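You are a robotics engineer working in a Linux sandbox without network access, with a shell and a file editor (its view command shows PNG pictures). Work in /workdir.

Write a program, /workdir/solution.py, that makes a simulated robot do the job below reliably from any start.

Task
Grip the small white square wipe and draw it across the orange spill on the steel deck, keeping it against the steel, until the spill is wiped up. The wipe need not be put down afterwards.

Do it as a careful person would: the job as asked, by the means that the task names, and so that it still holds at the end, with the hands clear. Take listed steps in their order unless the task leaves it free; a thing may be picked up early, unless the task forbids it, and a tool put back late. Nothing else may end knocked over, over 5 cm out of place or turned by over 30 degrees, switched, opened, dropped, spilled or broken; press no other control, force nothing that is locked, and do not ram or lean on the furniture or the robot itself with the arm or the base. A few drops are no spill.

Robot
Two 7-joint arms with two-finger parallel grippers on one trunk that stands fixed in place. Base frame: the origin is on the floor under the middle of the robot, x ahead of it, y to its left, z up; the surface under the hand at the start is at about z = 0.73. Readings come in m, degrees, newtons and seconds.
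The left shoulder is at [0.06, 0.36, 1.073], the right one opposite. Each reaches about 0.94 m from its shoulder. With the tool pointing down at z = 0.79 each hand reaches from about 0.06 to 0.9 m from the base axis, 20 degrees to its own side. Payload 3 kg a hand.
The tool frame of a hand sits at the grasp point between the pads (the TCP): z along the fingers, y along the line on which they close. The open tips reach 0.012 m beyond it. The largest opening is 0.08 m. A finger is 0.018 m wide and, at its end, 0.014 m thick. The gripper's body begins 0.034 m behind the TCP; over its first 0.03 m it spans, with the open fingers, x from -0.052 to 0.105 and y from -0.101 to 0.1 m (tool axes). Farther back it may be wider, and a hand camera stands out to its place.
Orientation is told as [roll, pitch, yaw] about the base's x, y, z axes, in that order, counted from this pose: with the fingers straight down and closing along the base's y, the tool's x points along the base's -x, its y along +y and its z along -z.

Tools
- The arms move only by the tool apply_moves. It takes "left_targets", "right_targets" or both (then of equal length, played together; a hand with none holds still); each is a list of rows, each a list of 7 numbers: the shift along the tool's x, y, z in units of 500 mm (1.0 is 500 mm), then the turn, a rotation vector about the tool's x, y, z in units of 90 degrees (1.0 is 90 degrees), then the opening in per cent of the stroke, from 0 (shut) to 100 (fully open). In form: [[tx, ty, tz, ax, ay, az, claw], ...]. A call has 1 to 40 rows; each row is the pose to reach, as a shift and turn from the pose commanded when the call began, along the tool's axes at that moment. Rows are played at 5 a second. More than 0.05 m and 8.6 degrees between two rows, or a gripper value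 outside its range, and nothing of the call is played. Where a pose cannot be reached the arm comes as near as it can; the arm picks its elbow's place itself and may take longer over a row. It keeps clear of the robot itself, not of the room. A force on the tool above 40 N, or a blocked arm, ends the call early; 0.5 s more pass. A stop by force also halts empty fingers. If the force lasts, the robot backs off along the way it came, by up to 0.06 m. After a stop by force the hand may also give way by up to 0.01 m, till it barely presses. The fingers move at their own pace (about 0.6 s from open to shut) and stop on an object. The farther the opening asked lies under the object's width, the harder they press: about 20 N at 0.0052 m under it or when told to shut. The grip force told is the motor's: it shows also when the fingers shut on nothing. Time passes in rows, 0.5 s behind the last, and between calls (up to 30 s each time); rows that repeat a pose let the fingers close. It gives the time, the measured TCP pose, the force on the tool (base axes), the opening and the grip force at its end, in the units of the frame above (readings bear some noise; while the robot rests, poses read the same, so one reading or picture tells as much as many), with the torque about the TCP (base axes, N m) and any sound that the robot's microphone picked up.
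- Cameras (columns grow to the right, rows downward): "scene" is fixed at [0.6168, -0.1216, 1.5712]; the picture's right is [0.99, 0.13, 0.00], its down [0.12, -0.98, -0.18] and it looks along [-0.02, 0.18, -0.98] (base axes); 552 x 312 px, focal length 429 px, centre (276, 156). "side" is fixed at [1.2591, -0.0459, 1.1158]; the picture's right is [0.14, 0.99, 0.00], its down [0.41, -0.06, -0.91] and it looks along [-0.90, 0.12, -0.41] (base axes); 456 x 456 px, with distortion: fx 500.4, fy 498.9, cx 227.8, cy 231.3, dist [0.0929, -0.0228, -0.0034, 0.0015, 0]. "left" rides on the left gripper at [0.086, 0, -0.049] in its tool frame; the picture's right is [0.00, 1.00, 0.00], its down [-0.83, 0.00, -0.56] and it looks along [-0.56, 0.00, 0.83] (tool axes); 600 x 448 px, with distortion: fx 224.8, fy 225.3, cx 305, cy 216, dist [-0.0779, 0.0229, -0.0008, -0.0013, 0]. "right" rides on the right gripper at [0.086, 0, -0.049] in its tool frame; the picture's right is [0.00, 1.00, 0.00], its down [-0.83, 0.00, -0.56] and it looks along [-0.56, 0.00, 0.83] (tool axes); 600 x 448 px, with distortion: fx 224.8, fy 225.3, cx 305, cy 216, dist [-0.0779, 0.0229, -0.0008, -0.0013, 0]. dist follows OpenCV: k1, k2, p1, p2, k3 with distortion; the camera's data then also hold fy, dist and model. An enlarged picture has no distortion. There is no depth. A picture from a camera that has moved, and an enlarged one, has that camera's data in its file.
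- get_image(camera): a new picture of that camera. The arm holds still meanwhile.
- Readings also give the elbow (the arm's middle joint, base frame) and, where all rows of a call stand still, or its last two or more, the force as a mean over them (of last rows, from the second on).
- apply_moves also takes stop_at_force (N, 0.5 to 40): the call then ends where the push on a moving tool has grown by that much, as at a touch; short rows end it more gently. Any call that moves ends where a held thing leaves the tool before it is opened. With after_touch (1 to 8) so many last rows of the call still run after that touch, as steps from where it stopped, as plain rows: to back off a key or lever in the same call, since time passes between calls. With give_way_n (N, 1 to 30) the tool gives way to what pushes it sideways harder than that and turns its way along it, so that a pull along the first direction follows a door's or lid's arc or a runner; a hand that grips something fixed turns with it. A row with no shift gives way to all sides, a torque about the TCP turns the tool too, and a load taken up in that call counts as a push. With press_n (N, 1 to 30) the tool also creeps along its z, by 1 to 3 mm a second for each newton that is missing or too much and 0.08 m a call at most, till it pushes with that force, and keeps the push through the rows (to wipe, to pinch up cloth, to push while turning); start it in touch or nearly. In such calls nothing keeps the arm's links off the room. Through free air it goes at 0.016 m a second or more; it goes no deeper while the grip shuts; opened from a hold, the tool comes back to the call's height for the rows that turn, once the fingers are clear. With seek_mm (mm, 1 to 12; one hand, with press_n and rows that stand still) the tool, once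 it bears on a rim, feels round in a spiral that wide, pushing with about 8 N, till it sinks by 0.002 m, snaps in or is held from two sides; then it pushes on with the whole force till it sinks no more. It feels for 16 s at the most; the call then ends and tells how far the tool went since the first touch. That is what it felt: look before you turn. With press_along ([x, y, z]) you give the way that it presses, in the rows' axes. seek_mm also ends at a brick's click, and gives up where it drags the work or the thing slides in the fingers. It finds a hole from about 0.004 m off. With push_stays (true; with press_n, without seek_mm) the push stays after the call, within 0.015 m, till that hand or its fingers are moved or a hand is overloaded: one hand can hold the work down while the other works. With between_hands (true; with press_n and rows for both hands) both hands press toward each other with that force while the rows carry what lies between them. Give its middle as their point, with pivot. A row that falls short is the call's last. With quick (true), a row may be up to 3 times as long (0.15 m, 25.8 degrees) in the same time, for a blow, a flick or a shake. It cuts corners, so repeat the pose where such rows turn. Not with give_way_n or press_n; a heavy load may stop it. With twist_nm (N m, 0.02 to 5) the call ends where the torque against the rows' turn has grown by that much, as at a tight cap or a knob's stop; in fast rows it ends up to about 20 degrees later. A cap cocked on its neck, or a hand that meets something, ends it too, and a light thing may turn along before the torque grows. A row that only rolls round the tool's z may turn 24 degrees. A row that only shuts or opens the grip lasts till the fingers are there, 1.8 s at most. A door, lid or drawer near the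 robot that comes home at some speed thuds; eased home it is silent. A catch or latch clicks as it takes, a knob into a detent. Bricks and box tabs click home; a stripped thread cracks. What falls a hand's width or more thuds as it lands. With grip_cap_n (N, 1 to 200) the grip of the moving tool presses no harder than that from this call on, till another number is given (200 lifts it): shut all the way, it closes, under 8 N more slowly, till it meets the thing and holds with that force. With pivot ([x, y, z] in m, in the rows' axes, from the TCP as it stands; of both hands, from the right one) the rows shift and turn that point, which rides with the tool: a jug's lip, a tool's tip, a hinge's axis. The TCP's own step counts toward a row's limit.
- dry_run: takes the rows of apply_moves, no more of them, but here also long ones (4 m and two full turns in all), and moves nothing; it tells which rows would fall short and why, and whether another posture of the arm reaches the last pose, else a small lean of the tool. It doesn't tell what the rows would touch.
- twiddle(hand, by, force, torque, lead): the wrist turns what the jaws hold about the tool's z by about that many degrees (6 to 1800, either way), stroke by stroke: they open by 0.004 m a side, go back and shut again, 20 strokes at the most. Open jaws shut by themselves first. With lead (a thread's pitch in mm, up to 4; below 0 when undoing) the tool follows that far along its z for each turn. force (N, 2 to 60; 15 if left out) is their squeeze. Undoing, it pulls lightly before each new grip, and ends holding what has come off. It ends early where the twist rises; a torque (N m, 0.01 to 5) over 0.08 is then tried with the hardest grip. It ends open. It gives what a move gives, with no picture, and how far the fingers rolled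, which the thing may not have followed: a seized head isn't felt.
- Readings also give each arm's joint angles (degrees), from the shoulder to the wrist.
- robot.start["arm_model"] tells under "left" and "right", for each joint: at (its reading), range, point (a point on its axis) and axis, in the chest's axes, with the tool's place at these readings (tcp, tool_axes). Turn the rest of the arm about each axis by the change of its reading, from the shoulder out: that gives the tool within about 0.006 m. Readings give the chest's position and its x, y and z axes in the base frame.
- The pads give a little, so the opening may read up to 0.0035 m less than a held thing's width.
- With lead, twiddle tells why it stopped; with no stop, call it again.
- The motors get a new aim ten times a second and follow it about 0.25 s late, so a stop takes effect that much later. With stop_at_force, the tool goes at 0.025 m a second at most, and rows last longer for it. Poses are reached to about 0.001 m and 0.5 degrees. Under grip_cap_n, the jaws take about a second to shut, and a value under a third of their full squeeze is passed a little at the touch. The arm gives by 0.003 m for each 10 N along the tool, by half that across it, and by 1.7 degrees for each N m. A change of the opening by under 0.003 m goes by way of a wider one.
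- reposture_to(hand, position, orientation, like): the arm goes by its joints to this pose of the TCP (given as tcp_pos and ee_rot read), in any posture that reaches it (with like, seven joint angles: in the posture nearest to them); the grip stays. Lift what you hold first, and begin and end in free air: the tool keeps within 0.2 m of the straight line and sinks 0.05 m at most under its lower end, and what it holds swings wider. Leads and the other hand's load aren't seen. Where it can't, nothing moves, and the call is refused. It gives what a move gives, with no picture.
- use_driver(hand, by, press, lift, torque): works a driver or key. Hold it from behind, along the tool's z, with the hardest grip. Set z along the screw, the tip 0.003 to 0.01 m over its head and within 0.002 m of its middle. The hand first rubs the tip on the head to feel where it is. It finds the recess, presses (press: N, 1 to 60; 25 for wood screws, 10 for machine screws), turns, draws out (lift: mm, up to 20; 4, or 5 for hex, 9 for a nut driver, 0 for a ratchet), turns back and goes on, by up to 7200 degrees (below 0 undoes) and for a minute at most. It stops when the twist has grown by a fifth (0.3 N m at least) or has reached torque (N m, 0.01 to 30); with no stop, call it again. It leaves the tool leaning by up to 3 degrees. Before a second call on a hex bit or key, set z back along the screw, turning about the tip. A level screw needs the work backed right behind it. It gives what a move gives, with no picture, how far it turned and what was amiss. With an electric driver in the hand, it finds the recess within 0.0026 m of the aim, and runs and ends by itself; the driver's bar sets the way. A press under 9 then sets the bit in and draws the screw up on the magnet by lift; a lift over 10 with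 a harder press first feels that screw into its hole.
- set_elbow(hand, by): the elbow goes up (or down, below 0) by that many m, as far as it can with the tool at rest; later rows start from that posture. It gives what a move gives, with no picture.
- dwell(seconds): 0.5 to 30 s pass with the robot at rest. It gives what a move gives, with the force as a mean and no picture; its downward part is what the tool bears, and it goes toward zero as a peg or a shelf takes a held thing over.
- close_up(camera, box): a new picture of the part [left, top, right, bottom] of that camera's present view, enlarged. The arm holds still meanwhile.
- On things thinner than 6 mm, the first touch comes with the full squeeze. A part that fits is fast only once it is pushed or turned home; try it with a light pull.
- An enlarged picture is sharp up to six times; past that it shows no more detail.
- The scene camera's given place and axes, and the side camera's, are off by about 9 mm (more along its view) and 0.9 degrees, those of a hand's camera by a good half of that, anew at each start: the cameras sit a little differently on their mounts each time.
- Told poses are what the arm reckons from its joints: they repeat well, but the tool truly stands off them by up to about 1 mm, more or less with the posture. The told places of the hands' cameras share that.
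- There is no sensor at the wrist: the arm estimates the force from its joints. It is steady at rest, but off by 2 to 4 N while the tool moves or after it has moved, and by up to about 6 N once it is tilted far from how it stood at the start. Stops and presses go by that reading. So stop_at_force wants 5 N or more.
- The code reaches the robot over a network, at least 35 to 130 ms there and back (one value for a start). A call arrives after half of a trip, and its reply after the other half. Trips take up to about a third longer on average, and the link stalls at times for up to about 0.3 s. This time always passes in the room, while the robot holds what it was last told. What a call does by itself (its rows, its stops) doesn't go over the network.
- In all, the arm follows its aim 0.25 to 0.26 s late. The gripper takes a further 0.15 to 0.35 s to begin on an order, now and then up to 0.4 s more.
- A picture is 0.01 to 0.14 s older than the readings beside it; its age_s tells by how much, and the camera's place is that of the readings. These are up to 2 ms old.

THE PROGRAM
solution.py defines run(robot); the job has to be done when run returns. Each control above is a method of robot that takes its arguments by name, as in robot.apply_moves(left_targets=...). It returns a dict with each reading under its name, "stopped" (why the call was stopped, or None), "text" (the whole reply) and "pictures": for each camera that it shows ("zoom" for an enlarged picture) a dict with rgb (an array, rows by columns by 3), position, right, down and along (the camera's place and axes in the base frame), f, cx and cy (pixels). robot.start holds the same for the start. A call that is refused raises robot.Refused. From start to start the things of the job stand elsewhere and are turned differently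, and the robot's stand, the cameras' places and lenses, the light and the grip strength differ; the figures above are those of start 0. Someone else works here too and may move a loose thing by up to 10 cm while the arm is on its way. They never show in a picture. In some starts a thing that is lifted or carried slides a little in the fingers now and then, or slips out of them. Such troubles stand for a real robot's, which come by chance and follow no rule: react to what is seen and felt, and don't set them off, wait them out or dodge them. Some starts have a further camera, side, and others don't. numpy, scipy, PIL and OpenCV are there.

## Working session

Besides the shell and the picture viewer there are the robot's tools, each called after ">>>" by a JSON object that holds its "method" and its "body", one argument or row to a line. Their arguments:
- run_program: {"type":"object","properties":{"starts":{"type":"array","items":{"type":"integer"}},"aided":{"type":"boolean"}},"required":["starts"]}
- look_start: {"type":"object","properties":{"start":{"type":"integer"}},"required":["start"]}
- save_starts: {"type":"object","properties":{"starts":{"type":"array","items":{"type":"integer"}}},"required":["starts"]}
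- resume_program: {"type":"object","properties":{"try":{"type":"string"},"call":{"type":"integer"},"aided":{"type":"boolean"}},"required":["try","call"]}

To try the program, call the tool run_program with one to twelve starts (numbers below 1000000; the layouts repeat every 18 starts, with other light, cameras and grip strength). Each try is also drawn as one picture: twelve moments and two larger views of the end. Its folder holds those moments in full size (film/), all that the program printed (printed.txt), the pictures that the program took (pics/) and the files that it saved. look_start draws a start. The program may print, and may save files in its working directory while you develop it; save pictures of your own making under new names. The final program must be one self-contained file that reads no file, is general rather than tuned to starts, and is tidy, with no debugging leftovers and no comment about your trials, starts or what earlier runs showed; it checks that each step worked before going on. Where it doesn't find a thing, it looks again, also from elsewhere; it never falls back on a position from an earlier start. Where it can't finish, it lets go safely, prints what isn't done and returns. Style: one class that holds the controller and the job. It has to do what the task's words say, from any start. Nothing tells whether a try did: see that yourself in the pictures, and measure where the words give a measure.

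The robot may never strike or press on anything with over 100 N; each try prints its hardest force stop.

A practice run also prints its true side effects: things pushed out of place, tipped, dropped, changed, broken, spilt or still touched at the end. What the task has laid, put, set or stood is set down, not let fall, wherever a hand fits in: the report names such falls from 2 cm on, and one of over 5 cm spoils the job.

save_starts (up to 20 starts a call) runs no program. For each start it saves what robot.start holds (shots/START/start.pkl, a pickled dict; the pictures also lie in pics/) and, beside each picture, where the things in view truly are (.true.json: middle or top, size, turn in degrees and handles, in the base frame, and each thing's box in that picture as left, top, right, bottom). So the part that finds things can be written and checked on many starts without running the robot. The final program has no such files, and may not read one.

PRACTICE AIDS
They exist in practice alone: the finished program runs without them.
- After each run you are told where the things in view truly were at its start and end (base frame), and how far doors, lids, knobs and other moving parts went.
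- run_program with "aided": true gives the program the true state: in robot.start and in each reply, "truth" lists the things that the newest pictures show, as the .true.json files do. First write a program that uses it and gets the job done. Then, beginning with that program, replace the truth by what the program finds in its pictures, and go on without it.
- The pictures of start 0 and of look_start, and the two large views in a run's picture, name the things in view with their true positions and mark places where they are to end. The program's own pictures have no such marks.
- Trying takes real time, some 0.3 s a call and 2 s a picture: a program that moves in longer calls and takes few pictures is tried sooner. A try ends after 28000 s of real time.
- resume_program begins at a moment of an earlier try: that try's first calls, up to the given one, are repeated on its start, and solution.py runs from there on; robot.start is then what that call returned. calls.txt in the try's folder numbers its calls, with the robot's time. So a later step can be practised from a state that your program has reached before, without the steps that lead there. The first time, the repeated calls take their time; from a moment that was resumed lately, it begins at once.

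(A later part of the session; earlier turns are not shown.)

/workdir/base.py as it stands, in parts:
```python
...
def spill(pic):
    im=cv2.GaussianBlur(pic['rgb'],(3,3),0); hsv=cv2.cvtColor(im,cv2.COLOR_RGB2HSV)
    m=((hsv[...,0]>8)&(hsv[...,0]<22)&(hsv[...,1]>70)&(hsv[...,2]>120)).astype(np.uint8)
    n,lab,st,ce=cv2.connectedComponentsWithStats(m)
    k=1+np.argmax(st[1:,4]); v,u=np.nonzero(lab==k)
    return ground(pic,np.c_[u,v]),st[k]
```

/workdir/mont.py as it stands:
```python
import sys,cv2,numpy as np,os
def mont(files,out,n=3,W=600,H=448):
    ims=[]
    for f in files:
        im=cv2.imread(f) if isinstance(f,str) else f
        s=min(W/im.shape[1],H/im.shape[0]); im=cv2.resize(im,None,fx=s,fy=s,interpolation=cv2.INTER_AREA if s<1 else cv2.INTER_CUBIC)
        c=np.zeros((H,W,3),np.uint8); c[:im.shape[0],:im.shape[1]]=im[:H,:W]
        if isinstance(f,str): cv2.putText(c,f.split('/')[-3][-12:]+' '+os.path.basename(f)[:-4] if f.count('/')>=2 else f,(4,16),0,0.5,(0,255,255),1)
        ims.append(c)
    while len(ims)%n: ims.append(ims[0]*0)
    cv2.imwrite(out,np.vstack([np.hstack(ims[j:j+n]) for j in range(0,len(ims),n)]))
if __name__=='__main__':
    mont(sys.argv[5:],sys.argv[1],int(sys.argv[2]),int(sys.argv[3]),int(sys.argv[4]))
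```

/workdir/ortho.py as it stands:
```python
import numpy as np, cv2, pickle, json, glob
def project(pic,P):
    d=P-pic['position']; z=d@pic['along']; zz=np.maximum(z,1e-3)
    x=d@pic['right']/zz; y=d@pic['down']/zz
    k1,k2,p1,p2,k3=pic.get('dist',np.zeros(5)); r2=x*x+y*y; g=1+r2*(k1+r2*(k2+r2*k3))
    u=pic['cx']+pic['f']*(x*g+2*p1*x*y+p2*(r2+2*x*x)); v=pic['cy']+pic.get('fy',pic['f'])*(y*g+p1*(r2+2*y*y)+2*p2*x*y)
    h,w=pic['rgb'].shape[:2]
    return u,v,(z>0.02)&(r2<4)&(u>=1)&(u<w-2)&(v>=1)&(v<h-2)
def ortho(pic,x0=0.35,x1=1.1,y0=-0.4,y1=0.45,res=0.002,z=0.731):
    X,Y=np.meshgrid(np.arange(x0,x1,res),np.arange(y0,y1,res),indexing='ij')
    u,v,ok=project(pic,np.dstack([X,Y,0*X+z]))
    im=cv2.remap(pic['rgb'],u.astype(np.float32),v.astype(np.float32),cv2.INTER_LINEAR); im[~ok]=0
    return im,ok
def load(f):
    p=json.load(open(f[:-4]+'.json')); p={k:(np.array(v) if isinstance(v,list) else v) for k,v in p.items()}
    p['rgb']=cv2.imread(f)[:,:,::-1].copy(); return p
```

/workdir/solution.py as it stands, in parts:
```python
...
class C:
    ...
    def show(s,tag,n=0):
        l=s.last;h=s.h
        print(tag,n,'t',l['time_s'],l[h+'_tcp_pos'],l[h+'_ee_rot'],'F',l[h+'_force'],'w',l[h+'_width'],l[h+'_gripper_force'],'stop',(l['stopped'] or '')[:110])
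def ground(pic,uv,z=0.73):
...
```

```bash
cd /workdir; cat > main.py <<'EOF'
"""Pinch up the white wipe and draw it over the orange spill until the steel deck is clean."""
from types import SimpleNamespace

import cv2
import numpy as np
from scipy import ndimage
from scipy.spatial.transform import Rotation


class SpillWiper:
    """Arm control, vision and the wiping job. Lengths are in m, angles in degrees, forces in N."""

    SIDES = {"left": 1.0, "right": -1.0}
    TOOL_DOWN = np.diag([-1.0, 1.0, -1.0])
    UP = np.array([0.0, 0.0, 1.0])
    DECK_Z = 0.73
    TOUCH_Z = DECK_Z + 0.014            # TCP height with the fingertips on the cloth
    CARRY_Z = TOUCH_Z + 0.045
    TRAVEL_Z = DECK_Z + 0.25
    HOVER = 0.13                        # distance above the grip from which the wipe is looked at
    MAX_ROWS = 40
    PINCH_OPENING = 65                  # per cent of the stroke
    HELD_WIDTH = 0.0007                 # fingers that shut further than this are empty
    TOUCH_FORCE = 6
    WIPE_FORCE = 8
    LANE = 0.016                        # spacing of the strokes, under a fingertip's width
    CELL = 0.002                        # cell size of the top views
    WIPE_SIDES = (0.134, 0.148, 0.162)

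    def __init__(self, robot):
        self.robot = robot
        self.state = dict(robot.start)
        self.claw = {hand: 100.0 for hand in self.SIDES}
        self.arms = {hand: self.measure_arm(hand) for hand in self.SIDES}
        self.hand = None                # the working hand
        self.spill = None               # centre, radius
        self.wipe = None                # centre, side (None once it is crumpled), yaw

    # ------------------------------------------------------------------ arm control

    def measure_arm(self, hand):
        """Shoulder place, shoulder-to-wrist reach and the wrist's place in the tool frame."""
        model = self.robot.start["arm_model"][hand]
        shoulder, elbow, wrist = (np.array(model["point"][i]) for i in (1, 3, 5))
        return SimpleNamespace(
            shoulder=self.state["chest position"] + shoulder @ np.array(self.state["chest axes"]),
            reach=np.linalg.norm(elbow - shoulder) + np.linalg.norm(wrist - elbow),
            wrist=np.array(model["tool_axes"]) @ (wrist - model["tcp"]))

    def rotation(self, roll=0.0, pitch=0.0, yaw=0.0):
        return Rotation.from_euler("xyz", [roll, pitch, yaw], degrees=True).as_matrix() @ self.TOOL_DOWN

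    def pose(self, hand=None):
        hand = hand or self.hand
        return np.array(self.state[hand + "_tcp_pos"]), self.rotation(*self.state[hand + "_ee_rot"])

    def holding(self):
        return self.claw[self.hand] == 0 and self.state[self.hand + "_width"] > self.HELD_WIDTH

    def move(self, points, rotation=None, claw=None, step=0.03, hand=None, **options):
        """Take the TCP through the points, turning on the way to the first. False if it was stopped."""
        hand = hand or self.hand
        if claw is not None:
            self.claw[hand] = float(claw)
        here, start = self.pose(hand)
        turn = np.zeros(3) if rotation is None else Rotation.from_matrix(start.T @ rotation).as_rotvec()
        poses = []
        for index, point in enumerate(points):
            turn_rows = np.degrees(np.linalg.norm(turn)) / 6 if index == 0 else 0
            count = int(np.ceil(max(np.linalg.norm(point - here) / step, turn_rows, 1)))
            for share in np.arange(1, count + 1) / count:
                turned = Rotation.from_rotvec(turn * (share if index == 0 else 1)).as_matrix()
                poses.append((here + share * (point - here), start @ turned))
            here = point
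        for first in range(0, len(poses), self.MAX_ROWS):
            here, axes = self.pose(hand)
            rows = []
            for point, turned in poses[first:first + self.MAX_ROWS]:
                shift = axes.T @ (point - here) / 0.5
                if "press_n" in options:
                    shift[2] = 0.0      # the press sets the height
                spin = Rotation.from_matrix(axes.T @ turned).as_rotvec(degrees=True) / 90
                rows.append([*shift.tolist(), *spin.tolist(), self.claw[hand]])
            self.state.update(self.robot.apply_moves(**{hand + "_targets": rows}, **options))
            if self.state["stopped"]:
                return False
        return True

    def go(self, points, rotation=None, claw=None, hand=None):
        """A move of an empty hand through free air, which has to arrive."""
        self.move(points, rotation, claw, hand=hand)
        if np.linalg.norm(self.pose(hand)[0] - points[-1]) > 0.02:
            raise RuntimeError("the %s hand did not get where it was sent" % (hand or self.hand))

    def raised(self, height, hand=None):
        """The place over the hand that is at least this high."""
        here = self.pose(hand)[0]
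        return np.append(here[:2], max(here[2], height))

    def park(self, hand):
        """Put a hand in front of its own shoulder, out of the other's way and of the cameras' view."""
        rest = np.append(self.arms[hand].shoulder[:2] + [0.42, 0.0], self.TRAVEL_Z + 0.02)
        self.go([self.raised(self.TOUCH_Z + self.HOVER, hand)], hand=hand)
        here = self.pose(hand)[0]
        back = np.array([min(here[0], rest[0] + 0.15), here[1], max(here[2], self.TRAVEL_Z)])
        self.go([back, rest], self.rotation(), hand=hand)

    def use_hand(self, hand):
        if hand != self.hand:
            self.park("left" if hand == "right" else "right")
            self.hand = hand

    def touch_down(self, place):
        """Lower the fingers on to a place till they bear on it. False if the deck is not felt there."""
        goal = np.append(place, self.TOUCH_Z - 0.012)
        for _ in range(3):
            stopped = not self.move([goal], step=0.003, stop_at_force=self.TOUCH_FORCE)
            if not stopped:
                return False
            if self.pose()[0][2] < self.TOUCH_Z + 0.012:
                return True
        return False

    # ------------------------------------------------------------------ pictures

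    def picture(self, camera):
        return self.prepared(camera, self.robot.get_image(camera=camera)["pictures"][camera])

    def close_up(self, camera, centre, radius):
        """An enlarged picture of a round patch of the deck from a fixed camera, or None."""
        whole = self.robot.start["pictures"][camera]
        ring = np.radians(np.arange(0, 360, 30))
        rim = np.c_[centre + radius * np.c_[np.cos(ring), np.sin(ring)], np.full(len(ring), self.DECK_Z)]
        u, v, _ = self.project(whole, rim)
        height, width = whole["rgb"].shape[:2]
        box = [max(u.min(), 0), max(v.min(), 0), min(u.max(), width), min(v.max(), height)]
        if box[2] - box[0] < 20 or box[3] - box[1] < 20:
            return None
        reply = self.robot.close_up(camera=camera, box=[int(edge) for edge in box])
        return self.prepared(camera, reply["pictures"]["zoom"])

    def prepared(self, camera, picture):
        """The picture with a mask of the pixels that the robot does not hide."""
        clear = np.ones(picture["rgb"].shape[:2], np.uint8)
        for hand, arm in self.arms.items():
            tcp, axes = self.pose(hand)
            if hand == camera:
                tips = tcp + np.array([[0.012, y, 0.014] for y in (-0.04, 0.0, 0.04)]) @ axes.T
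                clear[int(self.project(picture, tips)[1].min()) - 8:] = 0
                continue
            wrist, elbow = tcp + axes @ arm.wrist, np.array(self.state[hand + "_elbow"])
            tool = tcp + np.array([[0, 0, -0.2], [0, 0, -0.11], [0, -0.07, -0.07], [0, 0.07, -0.07],
                                   [0.09, 0, -0.06], [0, -0.04, -0.01], [0, 0.04, -0.01]]) @ axes.T
            links = [(arm.shoulder, elbow, 0.09), (elbow, wrist, 0.08), (wrist, tool[0], 0.08),
                     (tool[0], tool[1], 0.06), (tool[2], tool[3], 0.05), (tool[1], tool[4], 0.035),
                     (tool[5], tool[6], 0.03)]
            for one, other, radius in links:
                balls = np.linspace(one, other, 10)
                for u, v, depth in zip(*self.project(picture, balls)):
                    if depth > radius:
                        cv2.circle(clear, (int(u), int(v)), int(picture["f"] * radius / depth), 0, -1)
        return dict(picture, clear=clear, camera=camera)

    @staticmethod
    def project(picture, points):
        """Pixel column, row and depth of points; the depth is 0 for those far outside the view."""
        rays = points - picture["position"]
        depth = rays @ picture["along"]
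        x = np.clip(rays @ picture["right"] / np.maximum(depth, 1e-3), -3, 3)
        y = np.clip(rays @ picture["down"] / np.maximum(depth, 1e-3), -3, 3)
        k1, k2, p1, p2, k3 = picture.get("dist", np.zeros(5))
        r2 = x * x + y * y
        gain = 1 + r2 * (k1 + r2 * (k2 + r2 * k3))
        u = picture["cx"] + picture["f"] * (x * gain + 2 * p1 * x * y + p2 * (r2 + 2 * x * x))
        v = picture["cy"] + picture.get("fy", picture["f"]) * (y * gain + p1 * (r2 + 2 * y * y) + 2 * p2 * x * y)
        return u, v, np.where((depth > 0) & (r2 < 3), depth, 0.0)

    def top_view(self, picture, centre, half, above=0.001):
        """A square of the deck as seen from straight above: colours, what is seen, each cell's place."""
        steps = np.arange(-round(half / self.CELL), round(half / self.CELL) + 1) * self.CELL
        places = np.dstack(np.meshgrid(centre[0] + steps, centre[1] + steps))
        u, v, depth = self.project(picture, np.dstack([places, np.full(places.shape[:2], self.DECK_Z + above)]))
        u, v = u.astype(np.float32), v.astype(np.float32)
        pixels_per_cell = picture["f"] * self.CELL / np.linalg.norm(picture["position"] - [*centre, self.DECK_Z])
        rgb = cv2.GaussianBlur(picture["rgb"].astype(np.float32), (0, 0), max(0.5, 0.4 * pixels_per_cell))
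        seen = cv2.remap(picture["clear"], u, v, cv2.INTER_NEAREST).astype(bool) & (depth > 0)
        return SimpleNamespace(rgb=cv2.remap(rgb, u, v, cv2.INTER_LINEAR, borderMode=cv2.BORDER_REPLICATE),
                               seen=ndimage.binary_erosion(seen, iterations=2), places=places)

    @staticmethod
    def background(values, cells, unit):
        """Median over a wide window, of values that lie within 127 units of zero."""
        coded = np.clip(np.round(values / unit) + 128, 0, 255).astype(np.uint8)
        return (cv2.medianBlur(coded, cells).astype(np.float32) - 128) * unit

    def sharp_slopes(self, view):
        """Brightness gradients without the soft ones that reflections in the steel make."""
        grey = cv2.GaussianBlur(np.log(view.rgb.mean(axis=2) + 30), (0, 0), 0.8)
        slopes = [np.gradient(grey, axis=axis) for axis in (1, 0)]
        return [(slope - self.background(slope, 11, 0.002)) * view.seen for slope in slopes]

    @staticmethod
    def tints(view):
        """Log ratios of red to blue and of red to green, with the camera's colour cast taken out."""
        logs = np.log(view.rgb + 8)
        grey = view.seen & (view.rgb.max(axis=2) < 225)
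        ratios = [logs[..., 0] - logs[..., 2], logs[..., 0] - logs[..., 1]]
        return [ratio - (np.median(ratio[grey]) if grey.any() else 0) for ratio in ratios]

    # ------------------------------------------------------------------ finding things

    def orange_patches(self, picture):
        view = self.top_view(picture, (0.65, 0.0), 0.5)
        warm, red = self.tints(view)
        orange = view.seen & (warm > 0.22) & (red > 0.22 * warm) & (red < 0.68 * warm)
        orange = ndimage.binary_fill_holes(ndimage.binary_closing(orange, iterations=2))
        labels, count = ndimage.label(ndimage.binary_opening(orange, iterations=2))
        patches = []
        for label in range(1, count + 1):
            places = view.places[labels == label]
            if 3e-4 < len(places) * self.CELL ** 2 < 0.03:
                centre = places.mean(axis=0)
                patches.append(SimpleNamespace(
                    centre=centre, radius=np.linalg.norm(places - centre, axis=1).max(), cells=len(places),
                    strength=warm[labels == label].mean(), weight=self.trust(picture, centre), source=id(picture)))
        return patches

    def trust(self, picture, place):
        """Inverse variance of a place on the deck, from the uncertainty of the camera's mount."""
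        ray = picture["position"] - [*place, self.DECK_Z]
        error = (0.009 + 0.016 * np.linalg.norm(ray)) * np.linalg.norm(ray) / ray[2]
        return (error * (0.6 if picture["camera"] in self.SIDES else 1.0)) ** -2

    def find_spill(self, pictures):
        """The orange patch that lies at the same place on the deck in at least two pictures."""
        patches = [patch for picture in pictures for patch in self.orange_patches(picture)]
        best, best_score = None, 0.0
        for patch in patches:
            group = [other for other in patches if np.linalg.norm(other.centre - patch.centre) < 0.045]
            score = sum(other.strength * min(other.cells, 1000) for other in group)
            if len({other.source for other in group}) >= 2 and score > best_score:
                best, best_score = group, score
        if best is None:
            return None
        whole = [patch for patch in best if patch.cells > 0.75 * max(other.cells for other in best)]
        centre = np.average([patch.centre for patch in whole], axis=0, weights=[patch.weight for patch in whole])
        return SimpleNamespace(centre=centre, radius=np.median([patch.radius for patch in whole]))

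    def find_square(self, picture, centre, half, sides=WIPE_SIDES, least_seen=0.7):
        """The best fitting plain, pale square with a sharp outline; its score runs up to 1."""
        view = self.top_view(picture, centre, half + 0.12)
        gx, gy = self.sharp_slopes(view)
        size = len(gx)
        grey = view.rgb.mean(axis=2)
        if not view.seen.any():
            return None
        flawed = (np.hypot(gx, gy) > 0.025) | (grey < 0.8 * np.median(grey[view.seen])) | (self.tints(view)[0] > 0.3)
        best = None
        for yaw in np.arange(-45, 45, 4.0):
            cos, sin = np.cos(np.radians(yaw)), np.sin(np.radians(yaw))
            warp = cv2.getRotationMatrix2D(((size - 1) / 2, (size - 1) / 2), yaw, 1.0)
            along, across = np.abs(cos * gx + sin * gy), np.abs(cos * gy - sin * gx)
            edge_x, edge_y, seen, flaws = (
                cv2.warpAffine(layer.astype(np.float32), warp, (size, size))
                for layer in (along - 1.5 * across, across - 1.5 * along, view.seen, flawed & view.seen))
            edge_x = cv2.dilate(np.clip(edge_x / (np.abs(edge_x) + 0.02), 0, 1), np.ones((1, 5), np.uint8))
            edge_y = cv2.dilate(np.clip(edge_y / (np.abs(edge_y) + 0.02), 0, 1), np.ones((5, 1), np.uint8))
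            for side in sides:
                reach = round(side / 2 / self.CELL)
                edges, shares = [], []
                for edge, window, axis in ((edge_x, (1, 2 * reach - 5), 1), (edge_y, (2 * reach - 5, 1), 0)):
                    line, share = cv2.blur(edge * seen, window), cv2.blur(seen, window)
                    edges += [np.roll(line, shift, axis) for shift in (-reach, reach)]
                    shares += [np.roll(share, shift, axis) for shift in (-reach, reach)]
                visible = sum(shares) / 4
                weakest = np.min([(edge + 0.1) / (share + 0.1) for edge, share in zip(edges, shares)], axis=0)
                inner = (2 * reach - 11, 2 * reach - 11)
                score = (0.7 * sum(edges) / 4 / (0.8 * visible + 0.2) + 0.3 * weakest
                         - 2 * cv2.blur(flaws, inner) / (cv2.blur(seen, inner) + 0.01))
                offsets = (np.arange(size) - (size - 1) / 2) * self.CELL
                score[(visible < least_seen) | (np.hypot(*np.meshgrid(offsets, offsets)) > half)] = -1
                row, column = np.unravel_index(np.argmax(score), score.shape)
                if best is None or score[row, column] > best.score:
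                    x, y = offsets[column], offsets[row]
                    best = SimpleNamespace(centre=centre + np.array([cos * x - sin * y, sin * x + cos * y]),
                                           side=side, yaw=yaw, score=score[row, column])
        return best

    def find_heap(self, picture, centre, half):
        """The crumpled wipe: a compact, sharply outlined thing on the bare steel near a place."""
        view = self.top_view(picture, centre, half + 0.1, above=0.008)
        edges = np.hypot(*self.sharp_slopes(view)) > 0.022
        disc = cv2.getStructuringElement(cv2.MORPH_ELLIPSE, (9, 9))
        solid = ndimage.binary_fill_holes(ndimage.binary_dilation(edges, disc))
        solid = ndimage.binary_opening(ndimage.binary_erosion(solid, disc), disc)
        depth = ndimage.distance_transform_edt(solid)
        labels, count = ndimage.label(solid)
        best = None
        for label in range(1, count + 1):
            blob = labels == label
            area = blob.sum() * self.CELL ** 2
            middle = np.average(view.places[blob], axis=0, weights=depth[blob] ** 2)
            distance = np.linalg.norm(middle - centre)
            score = min(area, 0.007) / 0.007 - 0.7 * distance / half
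            if 0.0015 < area < 0.03 and distance < half and (best is None or score > best.score):
                best = SimpleNamespace(centre=middle, side=None, yaw=0.0, score=score, area=area)
        return best

    def find_residue(self, picture, radius):
        """Places around the spill that still have an orange tint, and the mask of those well seen."""
        view = self.top_view(picture, self.spill.centre, radius + 0.06)
        usable = view.seen & (view.rgb.max(axis=2) < 225)
        usable = ndimage.binary_erosion(usable, iterations=3)
        warm = np.where(usable, self.tints(view)[0], 0).astype(np.float32)
        warm = cv2.GaussianBlur(warm, (0, 0), 1.5)
        tinted = usable & (warm - self.background(warm, 61, 0.003) > 0.04)
        inside = np.linalg.norm(view.places - self.spill.centre, axis=2) < radius
        return view.places[ndimage.binary_opening(tinted) & inside], usable[inside]
EOF
cat > t_vis.py <<'EOF'
import sys,time
from ortho import *
from main import SpillWiper
from types import SimpleNamespace as NS
for i in map(int,sys.argv[1:]):
    s=pickle.load(open(f'shots/{i}/start.pkl','rb'))
    W=[np.array(t['centre'][:2]) for f in glob.glob(f'shots/{i}/pics/*.true.json') for t in json.load(open(f))['things'] if 'wipe' in t['name']][0]
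    j=SpillWiper(NS(start=s))
    pics=[j.prepared(c,s['pictures'][c]) for c in ['scene','left','right']]
    t=time.time(); sp=j.find_spill(pics); t1=time.time()-t
    out=f"{i:3d} spill {((sp.centre-W)*1000).round()} r{sp.radius*1000:.0f} n={[len(j.orange_patches(p)) for p in pics]}" if sp else f"{i} NO SPILL"
    t=time.time()
    for p in pics:
        q=j.find_square(p,sp.centre,0.42)
        out+=f" | {q.score:.2f} {((q.centre-W)*1000).round().astype(int)} {q.side} {q.yaw:.0f}" if q else ' | None'
    print(out,f'{t1:.1f} {time.time()-t:.1f}s')
EOF
python3 t_vis.py $(seq 0 37)
```

```text
  0 spill [-216.  -74.] r34 n=[1, 1, 1] | 0.69 [-6 24] 0.148 -1 | 0.23 [-262  159] 0.148 -1 | 0.23 [-252 -334] 0.162 -1 0.2 2.3s
  1 spill [-218.  -72.] r36 n=[1, 1, 1] | 0.69 [15 -8] 0.148 -1 | 0.78 [-15   7] 0.134 -1 | 0.48 [-13   3] 0.134 -5 0.1 2.0s
  2 spill [-214.  -66.] r37 n=[1, 1, 0] | 0.72 [3 9] 0.148 -5 | 0.18 [-405  279] 0.134 -25 | 0.21 [-406 -253] 0.148 -1 0.1 2.1s
  3 spill [-216.  -77.] r36 n=[1, 1, 1] | 0.56 [-14  -9] 0.148 -1 | 0.27 [-26   3] 0.134 -17 | 0.11 [-269 -147] 0.134 -1 0.1 2.4s
  4 spill [-207.  -75.] r37 n=[1, 1, 1] | 0.73 [16 -3] 0.148 -1 | 0.19 [-152    4] 0.134 -1 | 0.19 [-41   9] 0.148 -5 0.1 2.5s
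  5 spill [-213.  -78.] r36 n=[1, 1, 1] | 0.72 [-17   1] 0.148 -1 | 0.26 [-268   65] 0.134 -1 | 0.77 [11  6] 0.162 -1 0.1 2.3s
  6 spill [-218.  -80.] r36 n=[1, 1, 1] | 0.59 [-17  17] 0.148 -5 | 0.82 [-11  -4] 0.148 -1 | 0.20 [-247 -380] 0.162 3 0.1 2.1s
  7 spill [-216.  -74.] r36 n=[1, 1, 1] | 0.72 [-13   2] 0.148 -1 | 0.81 [-11   2] 0.148 -1 | 0.19 [-254 -188] 0.148 3 0.1 2.1s
  8 spill [-221.  -75.] r35 n=[1, 1, 1] | 0.53 [ 2 11] 0.148 -1 | 0.23 [-278   28] 0.134 -1 | 0.67 [-10   2] 0.148 -1 0.1 2.1s
  9 spill [-211.  -75.] r37 n=[1, 1, 1] | 0.64 [ 12 -11] 0.148 -1 | 0.18 [-261  286] 0.162 -1 | 0.17 [-256 -210] 0.134 11 0.1 2.1s
 10 spill [-216.  -77.] r36 n=[2, 1, 1] | 0.91 [1 9] 0.148 -1 | 0.71 [  1 -13] 0.148 -1 | 0.22 [-147   26] 0.148 -1 0.1 2.4s
 11 spill [-231.  -82.] r37 n=[1, 1, 0] | 0.68 [-11  -2] 0.148 -1 | 0.20 [-277   76] 0.134 -5 | 0.15 [-271 -127] 0.134 -5 0.1 2.2s
 12 spill [-217.  -72.] r37 n=[1, 1, 1] | 0.74 [ 9 14] 0.148 -1 | 0.77 [3 4] 0.148 -1 | 0.69 [-9  4] 0.148 -1 0.1 2.3s
 13 spill [-219.  -74.] r37 n=[1, 1, 1] | 0.66 [ 1 14] 0.148 -1 | 0.18 [-129  332] 0.134 -5 | 0.21 [-178 -202] 0.134 23 0.1 2.3s
 14 spill [-210.  -79.] r36 n=[1, 1, 1] | 0.86 [  5 -16] 0.148 -1 | 0.78 [-4 12] 0.134 -1 | 0.66 [ 3 -8] 0.148 -1 0.2 2.3s
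 15 spill [-219.  -70.] r37 n=[1, 1, 1] | 0.64 [9 8] 0.162 -5 | 0.47 [-26  11] 0.134 -9 | 0.24 [-149   17] 0.134 -1 0.1 2.2s
 16 spill [-218.  -83.] r38 n=[1, 1, 1] | 0.77 [-12  -4] 0.148 -1 | 0.78 [ 6 -3] 0.148 -1 | 0.76 [ -6 -10] 0.148 -1 0.1 2.2s
 17 spill [-219.  -73.] r38 n=[1, 1, 1] | 0.72 [-11 -12] 0.148 -1 | 0.69 [-13   0] 0.134 -5 | 0.44 [-5  9] 0.148 -5 0.1 2.3s
 18 spill [-215.  -79.] r38 n=[1, 1, 1] | 0.68 [-2 -1] 0.148 -1 | 0.79 [-6 -9] 0.148 -1 | 0.20 [-141   10] 0.134 -5 0.1 2.3s
 19 spill [-219.  -70.] r38 n=[1, 1, 1] | 0.74 [-14   2] 0.148 -1 | 0.13 [-233  301] 0.134 35 | 0.74 [ 6 12] 0.162 -1 0.1 2.2s
 20 spill [-222.  -79.] r37 n=[1, 1, 1] | 0.90 [6 1] 0.148 -1 | 0.50 [-16  -6] 0.134 -9 | 0.20 [-420 -246] 0.162 -1 0.1 2.3s
 21 spill [-216.  -70.] r36 n=[1, 1, 0] | 0.68 [-3  4] 0.148 -1 | 0.24 [-274   52] 0.134 -9 | 0.23 [-258 -127] 0.148 3 0.1 2.3s
 22 spill [-222.  -67.] r36 n=[1, 1, 1] | 0.48 [-23  18] 0.148 -1 | 0.23 [-256  128] 0.134 3 | 0.15 [-277 -190] 0.134 7 0.1 2.3s
 23 spill [-215.  -79.] r37 n=[1, 1, 1] | 0.68 [  2 -20] 0.148 -1 | 0.82 [-3  4] 0.148 -1 | 0.30 [-28  -8] 0.134 -17 0.1 2.3s
 24 spill [-213.  -76.] r36 n=[1, 1, 1] | 0.36 [-488 -144] 0.134 -1 | 0.74 [1 1] 0.148 -5 | 0.74 [-10 -10] 0.148 -1 0.1 2.4s
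 25 spill [-193.  -68.] r31 n=[1, 1, 0] | 0.75 [22 -6] 0.148 -1 | 0.13 [-256  -23] 0.134 -1 | 0.17 [-278 -361] 0.134 -1 0.1 2.3s
 26 spill [-211.  -76.] r39 n=[0, 1, 1] | 0.79 [-4 13] 0.148 -1 | 0.17 [-251  261] 0.162 -1 | 0.23 [-43   6] 0.148 -5 0.1 2.3s
 27 spill [-219.  -76.] r36 n=[1, 1, 1] | 0.69 [-3 14] 0.148 -1 | 0.23 [-267   85] 0.134 -5 | 0.21 [-266 -469] 0.134 -1 0.1 2.1s
 28 spill [-216.  -74.] r37 n=[1, 1, 1] | 0.64 [-3  5] 0.148 -1 | 0.78 [-7 -1] 0.148 -1 | 0.66 [1 5] 0.148 -1 0.1 2.0s
 29 spill [-218.  -69.] r35 n=[1, 1, 1] | 0.70 [ 0 -8] 0.148 -5 | 0.83 [-11  14] 0.148 -1 | 0.20 [-259 -338] 0.148 -1 0.1 2.1s
 30 spill [-215.  -89.] r37 n=[1, 1, 1] | 0.64 [-11  -5] 0.148 -1 | 0.20 [-136  272] 0.134 -1 | 0.69 [ -9 -13] 0.148 -1 0.1 2.3s
 31 spill [-217.  -80.] r36 n=[2, 1, 1] | 0.86 [-10  -2] 0.148 -5 | 0.82 [ 2 -4] 0.148 -1 | 0.16 [-275 -391] 0.134 -13 0.1 2.1s
 32 spill [-219.  -77.] r38 n=[1, 1, 1] | 0.64 [6 7] 0.148 -1 | 0.23 [-267   52] 0.134 -1 | 0.45 [-16   1] 0.134 -5 0.1 2.1s
 33 spill [-218.  -85.] r38 n=[1, 1, 1] | 0.74 [7 3] 0.148 -1 | 0.67 [ -1 -12] 0.148 -5 | 0.23 [-141   20] 0.134 -5 0.1 2.2s
 34 spill [-218.  -85.] r36 n=[1, 1, 1] | 0.68 [-7  1] 0.148 -5 | 0.16 [-141  316] 0.134 -1 | 0.69 [ -6 -15] 0.148 -1 0.1 2.2s
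 35 spill [-216.  -76.] r39 n=[1, 1, 1] | 0.67 [18 16] 0.148 -1 | 0.85 [-4 -2] 0.148 -1 | 0.75 [4 3] 0.148 -5 0.1 2.1s
 36 spill [-220.  -72.] r37 n=[1, 1, 0] | 0.75 [0 6] 0.148 -1 | 0.20 [-164 -221] 0.134 19 | 0.16 [-262 -371] 0.134 3 0.1 2.2s
 37 spill [-216.  -75.] r35 n=[1, 1, 1] | 0.90 [ 7 -3] 0.148 -1 | 0.20 [-268  136] 0.134 -5 | 0.23 [-52  -3] 0.134 -5 0.1 2.2s
```

```bash
cd /workdir; cat > t_vis2.py <<'EOF'
import sys,time,re
from ortho import *
from main import SpillWiper
from mont import mont
from types import SimpleNamespace as NS
ims=[]
for i in [24,25,26]:
    s=pickle.load(open(f'shots/{i}/start.pkl','rb')); j=SpillWiper(NS(start=s))
    for c in ['scene','left','right']:
        p=j.prepared(c,s['pictures'][c]); im=p['rgb'][:,:,::-1].copy(); im[p['clear']==0]//=np.array([1,2,2],np.uint8); ims.append(im)
mont(ims,'view/m.png',3,480,300)
for i in [0,2,5,7,9]:
    s=pickle.load(open(f'shots/{i}/start.pkl','rb')); j=SpillWiper(NS(start=s))
    log=open(f'runs/005_start{i}/log.txt').read().splitlines()
    hand='right' if i in (2,7) else 'left'
    fs=[f for f in sorted(glob.glob(f'runs/005_start{i}/pics/*_{hand}.png')) if '000_' not in f]
    looks=[(log[k-1],l) for k,l in enumerate(log) if l.startswith('  truth')]
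    for f,(mv,tr) in zip(fs,looks):
        tag=tr.split()[1]; v=re.findall(r'\[[^\]]*\]',mv); j.state[hand+'_tcp_pos']=eval(v[0]); j.state[hand+'_ee_rot']=eval(v[1])
        W=np.array(eval(re.findall(r'\[[^\]]*\]',tr)[0])[:2]); flat=', 1.0,' in tr
        if tag in('pinch','lift','away'): continue
        p=j.prepared(hand,load(f))
        q=j.find_square(p,W+[0.03,0.02],0.13,least_seen=0.4 if tag in('low','touch') else 0.7); h=j.find_heap(p,W+[0.03,0.02],0.13)
        print(i,tag,'flat' if flat else 'heap',q and f"sq {q.score:.2f} {((q.centre-W)*1000).round().astype(int)} {q.side} {q.yaw:.0f}",h and f"| heap {h.score:.2f} {((h.centre-W)*1000).round().astype(int)} {h.area*1e4:.0f}")
EOF
python3 t_vis2.py
```

```text
0 survey flat sq 0.51 [-6  1] 0.134 -1 None
0 hover flat sq 0.83 [ 6 -4] 0.148 -1 | heap 0.80 [ 1 -1] 244
0 low flat sq 0.72 [4 0] 0.148 -1 | heap 0.39 [-78  56] 104
0 touch flat sq -0.63 [-40  13] 0.134 31 | heap 0.14 [-94  37] 57
0 up heap sq 0.11 [-38 -91] 0.134 -9 | heap 0.78 [-5  1] 76
0 survey heap sq 0.16 [-78  69] 0.134 -37 | heap 0.79 [0 0] 69
0 home heap sq 0.03 [-80 -49] 0.134 -21 | heap 0.81 [ 3 -3] 72
2 survey flat sq 0.74 [-5  7] 0.134 -5 None
2 hover flat sq 0.76 [2 8] 0.148 -1 | heap 0.81 [-2  3] 225
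2 low flat sq 0.68 [-4  7] 0.134 -1 None
2 touch flat sq -0.15 [-43   4] 0.134 -13 None
2 up heap sq 0.07 [59 74] 0.134 -9 | heap 0.80 [-6  9] 116
2 survey heap sq 0.09 [-75  97] 0.134 31 | heap 0.81 [-2  7] 103
2 home heap sq 0.05 [11 58] 0.134 15 | heap 0.79 [-5  2] 102
5 survey flat sq 0.50 [-7 -2] 0.134 3 None
5 hover flat sq 0.77 [ 2 -6] 0.162 -1 | heap 0.78 [ 1 -9] 293
5 low flat sq 0.69 [ 4 -6] 0.162 -1 | heap -0.18 [  7 121] 27
5 touch flat sq 0.59 [3 3] 0.148 3 None
5 up heap sq 0.12 [-7 59] 0.134 -5 | heap 0.79 [-3  1] 122
5 survey heap sq 0.08 [-4 58] 0.134 3 | heap 0.80 [-1  0] 118
5 home heap sq -0.38 [-85 -41] 0.162 -9 | heap 0.67 [-27   1] 79
7 survey flat sq 0.46 [-8  1] 0.134 -5 None
7 hover flat sq 0.80 [10  2] 0.148 -1 | heap 0.82 [ 4 -2] 258
7 low flat sq 0.73 [10  6] 0.162 -1 None
7 touch flat sq 0.09 [-14 -11] 0.134 -13 | heap -0.22 [-82 -37] 32
7 up heap sq 0.01 [-63  50] 0.134 23 | heap 0.80 [-1 -2] 114
7 survey heap sq 0.13 [-88  75] 0.134 27 | heap 0.82 [ 4 -1] 93
7 home heap sq 0.02 [-81  86] 0.134 15 | heap 0.76 [-10  -2] 82
9 survey flat sq 0.80 [-4  3] 0.148 -1 | heap 0.76 [-9  1] 230
9 hover flat sq 0.82 [4 2] 0.148 -1 | heap 0.79 [-5  4] 249
9 low flat sq 0.69 [-2  7] 0.148 -1 | heap 0.42 [-73  51] 94
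9 touch flat sq 0.06 [-16  27] 0.134 11 | heap -0.06 [-93  21] 43
9 up heap sq 0.15 [-52 -81] 0.134 -25 | heap 0.83 [5 1] 87
9 survey heap sq 0.16 [-27  91] 0.134 -1 | heap 0.80 [ 0 -2] 84
9 home heap sq 0.01 [-85 -41] 0.134 -25 | heap 0.83 [ 5 -1] 86
```

View /workdir/view/m.png

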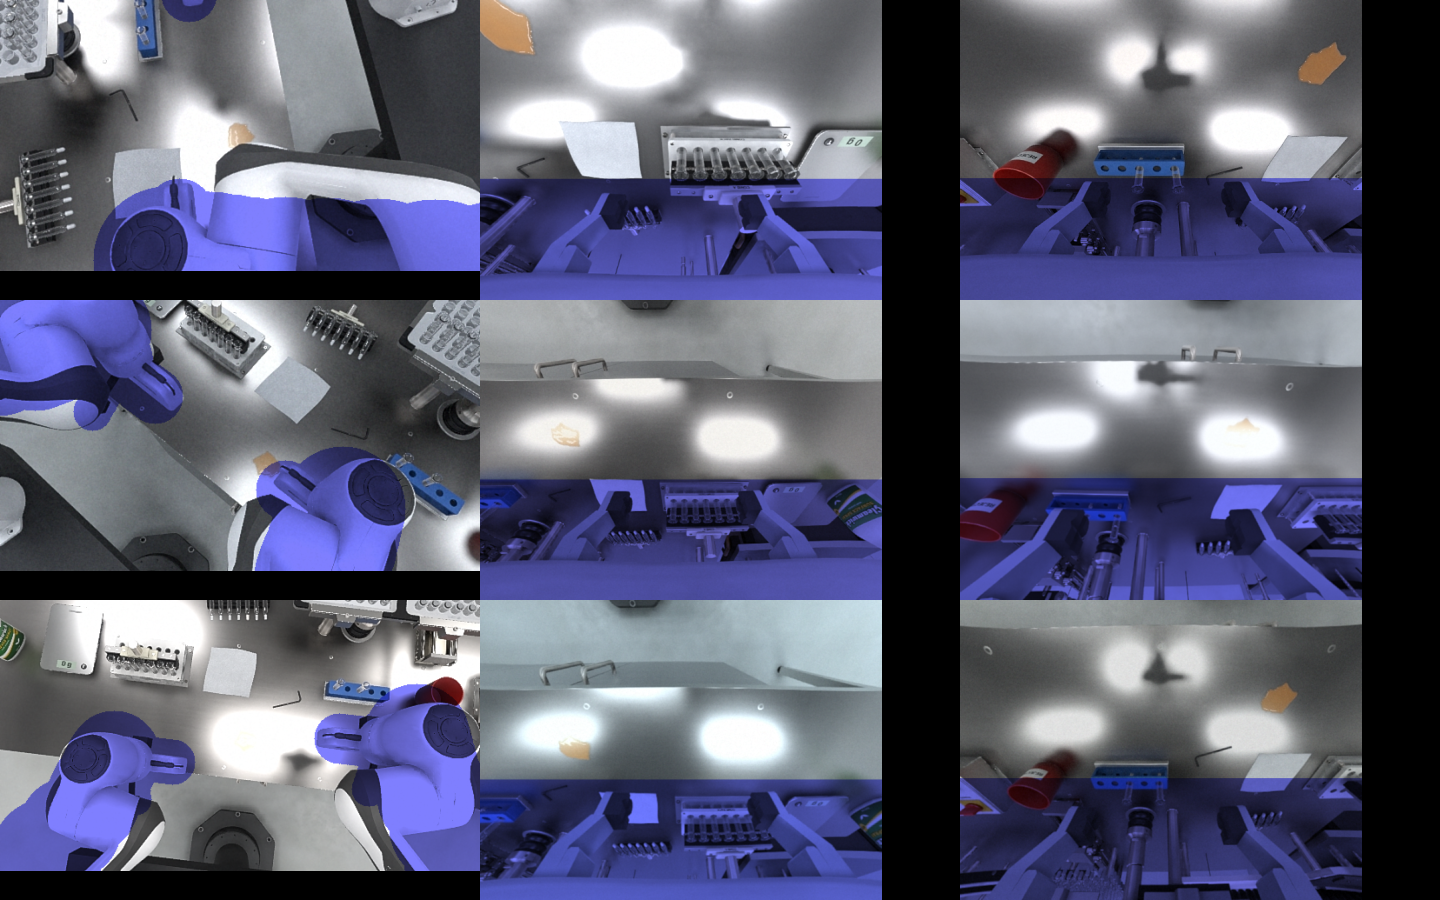

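```bash
cd /workdir; python3 - <<'EOF'
s=open('main.py').read()
s=s.replace("links = [(arm.shoulder, elbow, 0.09), (elbow, wrist, 0.08), (wrist, tool[0], 0.08),","links = [(arm.shoulder, elbow, 0.12), (elbow, wrist, 0.1), (wrist, tool[0], 0.08),")
s=s.replace("rest = np.append(self.arms[hand].shoulder[:2] + [0.42, 0.0], self.TRAVEL_Z + 0.02)","rest = np.append(self.arms[hand].shoulder[:2] + [0.4, 0.05 * self.SIDES[hand]], self.TRAVEL_Z + 0.02)")
s=s.replace("""    WIPE_SIDES = (0.134, 0.148, 0.162)
""","""    WIPE_SIDES = (0.134, 0.148, 0.162)
    SQUARE_SCORE = 0.42                 # least score of a square that counts as the wipe
    WORK_AREA = np.array([0.65, 0.0])   # middle of what both hands reach
""")
s=s.replace("view = self.top_view(picture, (0.65, 0.0), 0.5)","view = self.top_view(picture, self.WORK_AREA, 0.5)")
s+='''
    def find_flat_wipe(self, pictures, centre, half, least_seen=0.7):
        squares = [self.find_square(picture, centre, half, least_seen=least_seen) for picture in pictures]
        squares = [square for square in squares if square and square.score > self.SQUARE_SCORE]
        return max(squares, key=lambda square: square.score, default=None)

    # ------------------------------------------------------------------ looking

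    def view_from(self, place, height):
        """A picture of the empty working hand's camera, with the hand upright over a place."""
        goal = np.append(place, height)
        here = self.pose()[0]
        if np.linalg.norm(here[:2] - place) < 0.12:
            path = [self.raised(self.TOUCH_Z + self.HOVER), goal]
        else:
            over = self.raised(height if here[2] < self.TOUCH_Z + self.HOVER + 0.01 else self.TRAVEL_Z)
            path = [over, np.append(place, over[2]), goal]
        self.go(path[:1])
        self.go(path[1:], self.rotation())
        return self.picture(self.hand)

    def look_around(self):
        """Fresh pictures of the work area, from one viewpoint after another."""
        side = self.SIDES[self.hand]
        for offset in ((-0.05, 0.05), (-0.13, -0.03), (-0.01, -0.03), (-0.1, 0.2)):
            place = self.WORK_AREA + [offset[0], side * offset[1]]
            yield [self.view_from(place, self.TRAVEL_Z + 0.02), self.picture("scene")]

    def spill_views(self):
        """Close pictures of the spill's place, between which the lamps' glare shifts."""
        for offset in ((-0.06, 0.0), (-0.02, 0.06), (-0.02, -0.06), (-0.1, 0.0)):
            yield self.view_from(self.spill.centre + offset, self.DECK_Z + 0.22)

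    def locate_spill(self, pictures):
        """Find the spill, then measure it from close by."""
        self.spill = self.find_spill(pictures)
        if self.spill is None:
            for fresh in self.look_around():
                pictures = pictures + fresh
                self.spill = self.find_spill(pictures)
                if self.spill:
                    break
            else:
                raise RuntimeError("no orange spill was found")
        for picture in self.spill_views():
            patches = [patch for patch in self.orange_patches(picture)
                       if np.linalg.norm(patch.centre - self.spill.centre) < 0.05]
            if patches and self.find_residue(picture, self.spill.radius + 0.025)[1].mean() > 0.8:
                self.spill = max(patches, key=lambda patch: patch.cells)
                return

    def sight_wipe(self, pictures, half):
        """The wipe within a distance of where it was last known, flat or crumpled, or None."""
        wipe = self.find_flat_wipe(pictures, self.wipe.centre, half)
        if wipe is None:
            wipe = self.find_heap(pictures[0], self.wipe.centre, min(half, 0.16))
        return wipe

    def search_wipe(self):
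        for pictures in self.look_around():
            wipe = self.sight_wipe(pictures, 0.3) if self.wipe else self.find_flat_wipe(pictures, self.WORK_AREA, 0.4)
            if wipe:
                return wipe
        raise RuntimeError("the wipe was not found")

    def inspect(self):
        """The places near the spill that are still orange."""
        radius = self.spill.radius + 0.06
        residue, covered = [], False
        for picture in self.spill_views():
            places, usable = self.find_residue(picture, radius)
            residue.append(places)
            covered = covered | usable
            if covered.mean() > 0.97:
                break
        if covered.mean() < 0.8:
            raise RuntimeError("the wiped place could not be seen well enough to check it")
        return np.vstack(residue)

    # ------------------------------------------------------------------ the job

    def plan_grip(self, hand):
        """The pinch nearest to the wipe's middle and to upright that a hand reaches: TCP, rotation."""
        arm = self.arms[hand]
        outward = self.wipe.centre - arm.shoulder[:2]
        outward /= np.linalg.norm(outward)
        inset = 0.055 if self.wipe.side else 0.02
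        for share in np.linspace(0, 1, 9):
            place = np.append(self.wipe.centre - share * inset * outward, self.TOUCH_Z)
            rotation = self.rotation(pitch=-15 * share, yaw=np.degrees(np.arctan2(outward[1], outward[0])))
            if np.linalg.norm(place + rotation @ arm.wrist - arm.shoulder) < arm.reach - 0.022:
                return place, rotation
        return None

    def nearest_hand(self, place):
        return min(self.SIDES, key=lambda hand: np.linalg.norm(self.arms[hand].shoulder[:2] - place))

    def hover(self):
        """Bring an open hand that reaches the wipe over it."""
        if self.plan_grip(self.hand) is None:
            self.use_hand(self.nearest_hand(self.wipe.centre))
            if self.plan_grip(self.hand) is None:
                raise RuntimeError("the wipe lies out of reach")
        place, rotation = self.plan_grip(self.hand)
        goal = place - self.HOVER * rotation[:, 2]
        over = self.raised(goal[2])
        path = [goal]
        if over[2] > goal[2] + 0.02:
            path.insert(0, np.append(goal[:2] + 0.3 * (over - goal)[:2], over[2]))
        self.go([over], claw=self.PINCH_OPENING)
        self.go(path, rotation)

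    def pinch(self, place):
        """Press the open fingers on the cloth, shut them and lift a little. True if it is held."""
        if not self.touch_down(place[:2]):
            return False
        self.move([self.pose()[0]] * 3, press_n=self.TOUCH_FORCE)
        for _ in range(3):
            self.move([self.pose()[0]] * 3, claw=0, press_n=self.TOUCH_FORCE)
            if self.state[self.hand + "_gripper_force"] > 10:
                break
        return self.carry([self.raised(self.CARRY_Z)])

    def fetch_wipe(self):
        """Look at the wipe from above and again from close by, and pinch it up."""
        doubted = False
        for _ in range(10):
            if self.wipe is None:
                self.wipe = self.search_wipe()
            self.hover()
            aimed = self.wipe.centre
            self.wipe = self.sight_wipe([self.picture(self.hand)], 0.15) or self.search_wipe()
            grip = self.plan_grip(self.hand)
            if grip is None or np.linalg.norm(self.wipe.centre - aimed) > 0.035:
                doubted = False
                continue
            place, rotation = grip
            self.go([place - 0.08 * rotation[:, 2], place - 0.035 * rotation[:, 2]], rotation)
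            if self.wipe.side and not doubted:
                close = self.find_flat_wipe([self.picture(self.hand)], self.wipe.centre, 0.05, least_seen=0.4)
                if close is None or np.linalg.norm(close.centre - self.wipe.centre) > 0.02:
                    doubted = True
                    continue
            if self.pinch(place):
                return
            self.let_go()
        raise RuntimeError("the wipe could not be gripped")

    def carry(self, points, rotation=None, **options):
        """Move with the wipe. False if it has left the fingers."""
        arrived = self.move(points, rotation, step=0.014, **options)
        if not self.holding():
            self.wipe = SimpleNamespace(centre=self.pose()[0][:2], side=None)
            return False
        if not arrived:
            raise RuntimeError("the hand was stopped on its way: %s" % self.state["stopped"])
        return True

    def set_on_deck(self, place):
        """Carry the wipe low over the deck to a place and bring it down there. False if it was lost."""
        here = self.raised(self.CARRY_Z)
        outward = place - self.arms[self.hand].shoulder[:2]
        upright = self.rotation(yaw=0.5 * np.degrees(np.arctan2(outward[1], outward[0])))
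        if not (self.carry([here]) and self.carry([np.append(place, here[2]), np.append(place, self.TOUCH_Z + 0.02)],
                                                  upright)):
            return False
        touched = self.touch_down(place)
        self.wipe = SimpleNamespace(centre=self.pose()[0][:2], side=None)
        if self.holding() and not touched:
            raise RuntimeError("the deck was not felt under the wipe")
        return self.holding()

    def strokes(self, centre, radius, angle):
        """The ends of close parallel strokes over a round patch, from the end nearest to the hand."""
        along = np.array([np.cos(np.radians(angle)), np.sin(np.radians(angle))])
        across = np.array([-along[1], along[0]])
        towards = self.pose()[0][:2] - centre
        along, across = along * np.copysign(1, towards @ along), across * np.copysign(1, towards @ across)
        ends = []
        for lane, offset in enumerate(np.linspace(radius, -radius, int(np.ceil(2 * radius / self.LANE)) + 1)):
            reach = np.sqrt((radius + 0.012) ** 2 - offset ** 2) * (-1) ** lane
            ends += [centre + offset * across + reach * along, centre + offset * across - reach * along]
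        return ends

    def scrub(self, centre, radius):
        """Draw the wipe across a patch, then over it in crossed passes. False if it was lost."""
        towards = self.pose()[0][:2] - centre
        towards *= (radius + 0.012) / max(np.linalg.norm(towards), 1e-6)
        if not self.set_on_deck(centre + towards):
            return False
        for angle in (None, 0, 90, 0):
            ends = [centre - towards] if angle is None else self.strokes(centre, radius, angle)
            height = self.pose()[0][2]
            if not self.carry([np.append(end, height) for end in ends], press_n=self.WIPE_FORCE):
                return False
        return True

    def let_go(self):
        """Open the fingers and draw the hand up."""
        self.move([self.pose()[0] + 0.002 * self.UP] * 2, claw=self.PINCH_OPENING)
        self.move([self.raised(self.TOUCH_Z + self.HOVER)])

    def wipe_up(self):
        pictures = [self.prepared(camera, self.robot.start["pictures"][camera])
                    for camera in ("scene", "left", "right")]
        self.wipe = self.find_flat_wipe(pictures, self.WORK_AREA, 0.4)
        self.use_hand(self.nearest_hand(self.wipe.centre) if self.wipe else "left")
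        self.locate_spill(pictures)
        centre, radius = self.spill.centre, self.spill.radius + 0.008
        for _ in range(8):
            self.fetch_wipe()
            scrubbed = self.scrub(centre, radius)
            if scrubbed:
                self.set_on_deck(self.spill.centre + [0.0, 0.23 * self.SIDES[self.hand]])
            self.let_go()
            if scrubbed:
                residue = self.inspect()
                if len(residue) * self.CELL ** 2 < 3e-5:
                    return
        raise RuntimeError("some of the spill is still there")

    def run(self):
        try:
            self.wipe_up()
            print("The spill is wiped up.")
        except (RuntimeError, self.robot.Refused) as trouble:
            print("The spill is not wiped up for certain: %s." % trouble)
            if self.hand and self.holding():
                self.touch_down(self.pose()[0][:2])
                self.let_go()


def run(robot):
    SpillWiper(robot).run()
'''
open('main.py','w').write(s)
EOF
cat > dbg.py <<'EOF'


# ---- development logging
import functools, re
_LOG=open('log.txt','w',buffering=1)
def _fmt(v):
    if isinstance(v,SimpleNamespace): return '{'+' '.join(f'{k}={_fmt(x)}' for k,x in vars(v).items() if k not in('weight','source'))+'}'
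    if isinstance(v,np.ndarray): return str(v.round(3).tolist()) if v.size<5 else f'arr{v.shape}'+(f'm{v.mean():.2f}' if v.dtype==bool else '')
    if isinstance(v,(list,tuple)): return '['+','.join(_fmt(x) for x in v[:3])+']'
    if isinstance(v,dict): return v.get('camera','dict')
    if isinstance(v,(float,np.floating)): return f'{v:.3f}'
    return str(v)
def _wrap(name):
    f=getattr(SpillWiper,name)
    @functools.wraps(f)
    def g(self,*a,**k):
        r=f(self,*a,**k)
        if name=='move':
            h=k.get('hand') or self.hand; l=self.state
            print(' move',h[0],l['time_s'],l[h+'_tcp_pos'],l[h+'_ee_rot'],'F',l[h+'_force'],'w',l[h+'_width'],l[h+'_gripper_force'],[x for x in k if x in('press_n','stop_at_force')],(l['stopped'] or '')[:140].replace('the force on the tool changed by as much as was asked; the commanded pose now lies on the row\'s line, as far along as the tool got','touch'),file=_LOG)
        else: print(name,_fmt(r),file=_LOG)
        return r
    setattr(SpillWiper,name,g)
for _n in 'move find_spill find_square find_heap find_residue find_flat_wipe locate_spill sight_wipe search_wipe inspect pinch touch_down fetch_wipe scrub set_on_deck let_go use_hand'.split():
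    if hasattr(SpillWiper,_n): _wrap(_n)
def run(robot):
    j=SpillWiper(robot); j.run()
    if j.spill is not None:
        print('FINAL spill',_fmt(j.spill),file=_LOG)
        j.park(j.hand); j.close_up('scene',j.spill.centre,0.12); robot.get_image(camera='scene')
EOF
cat main.py dbg.py > solution.py
```

```text
(no output)
```

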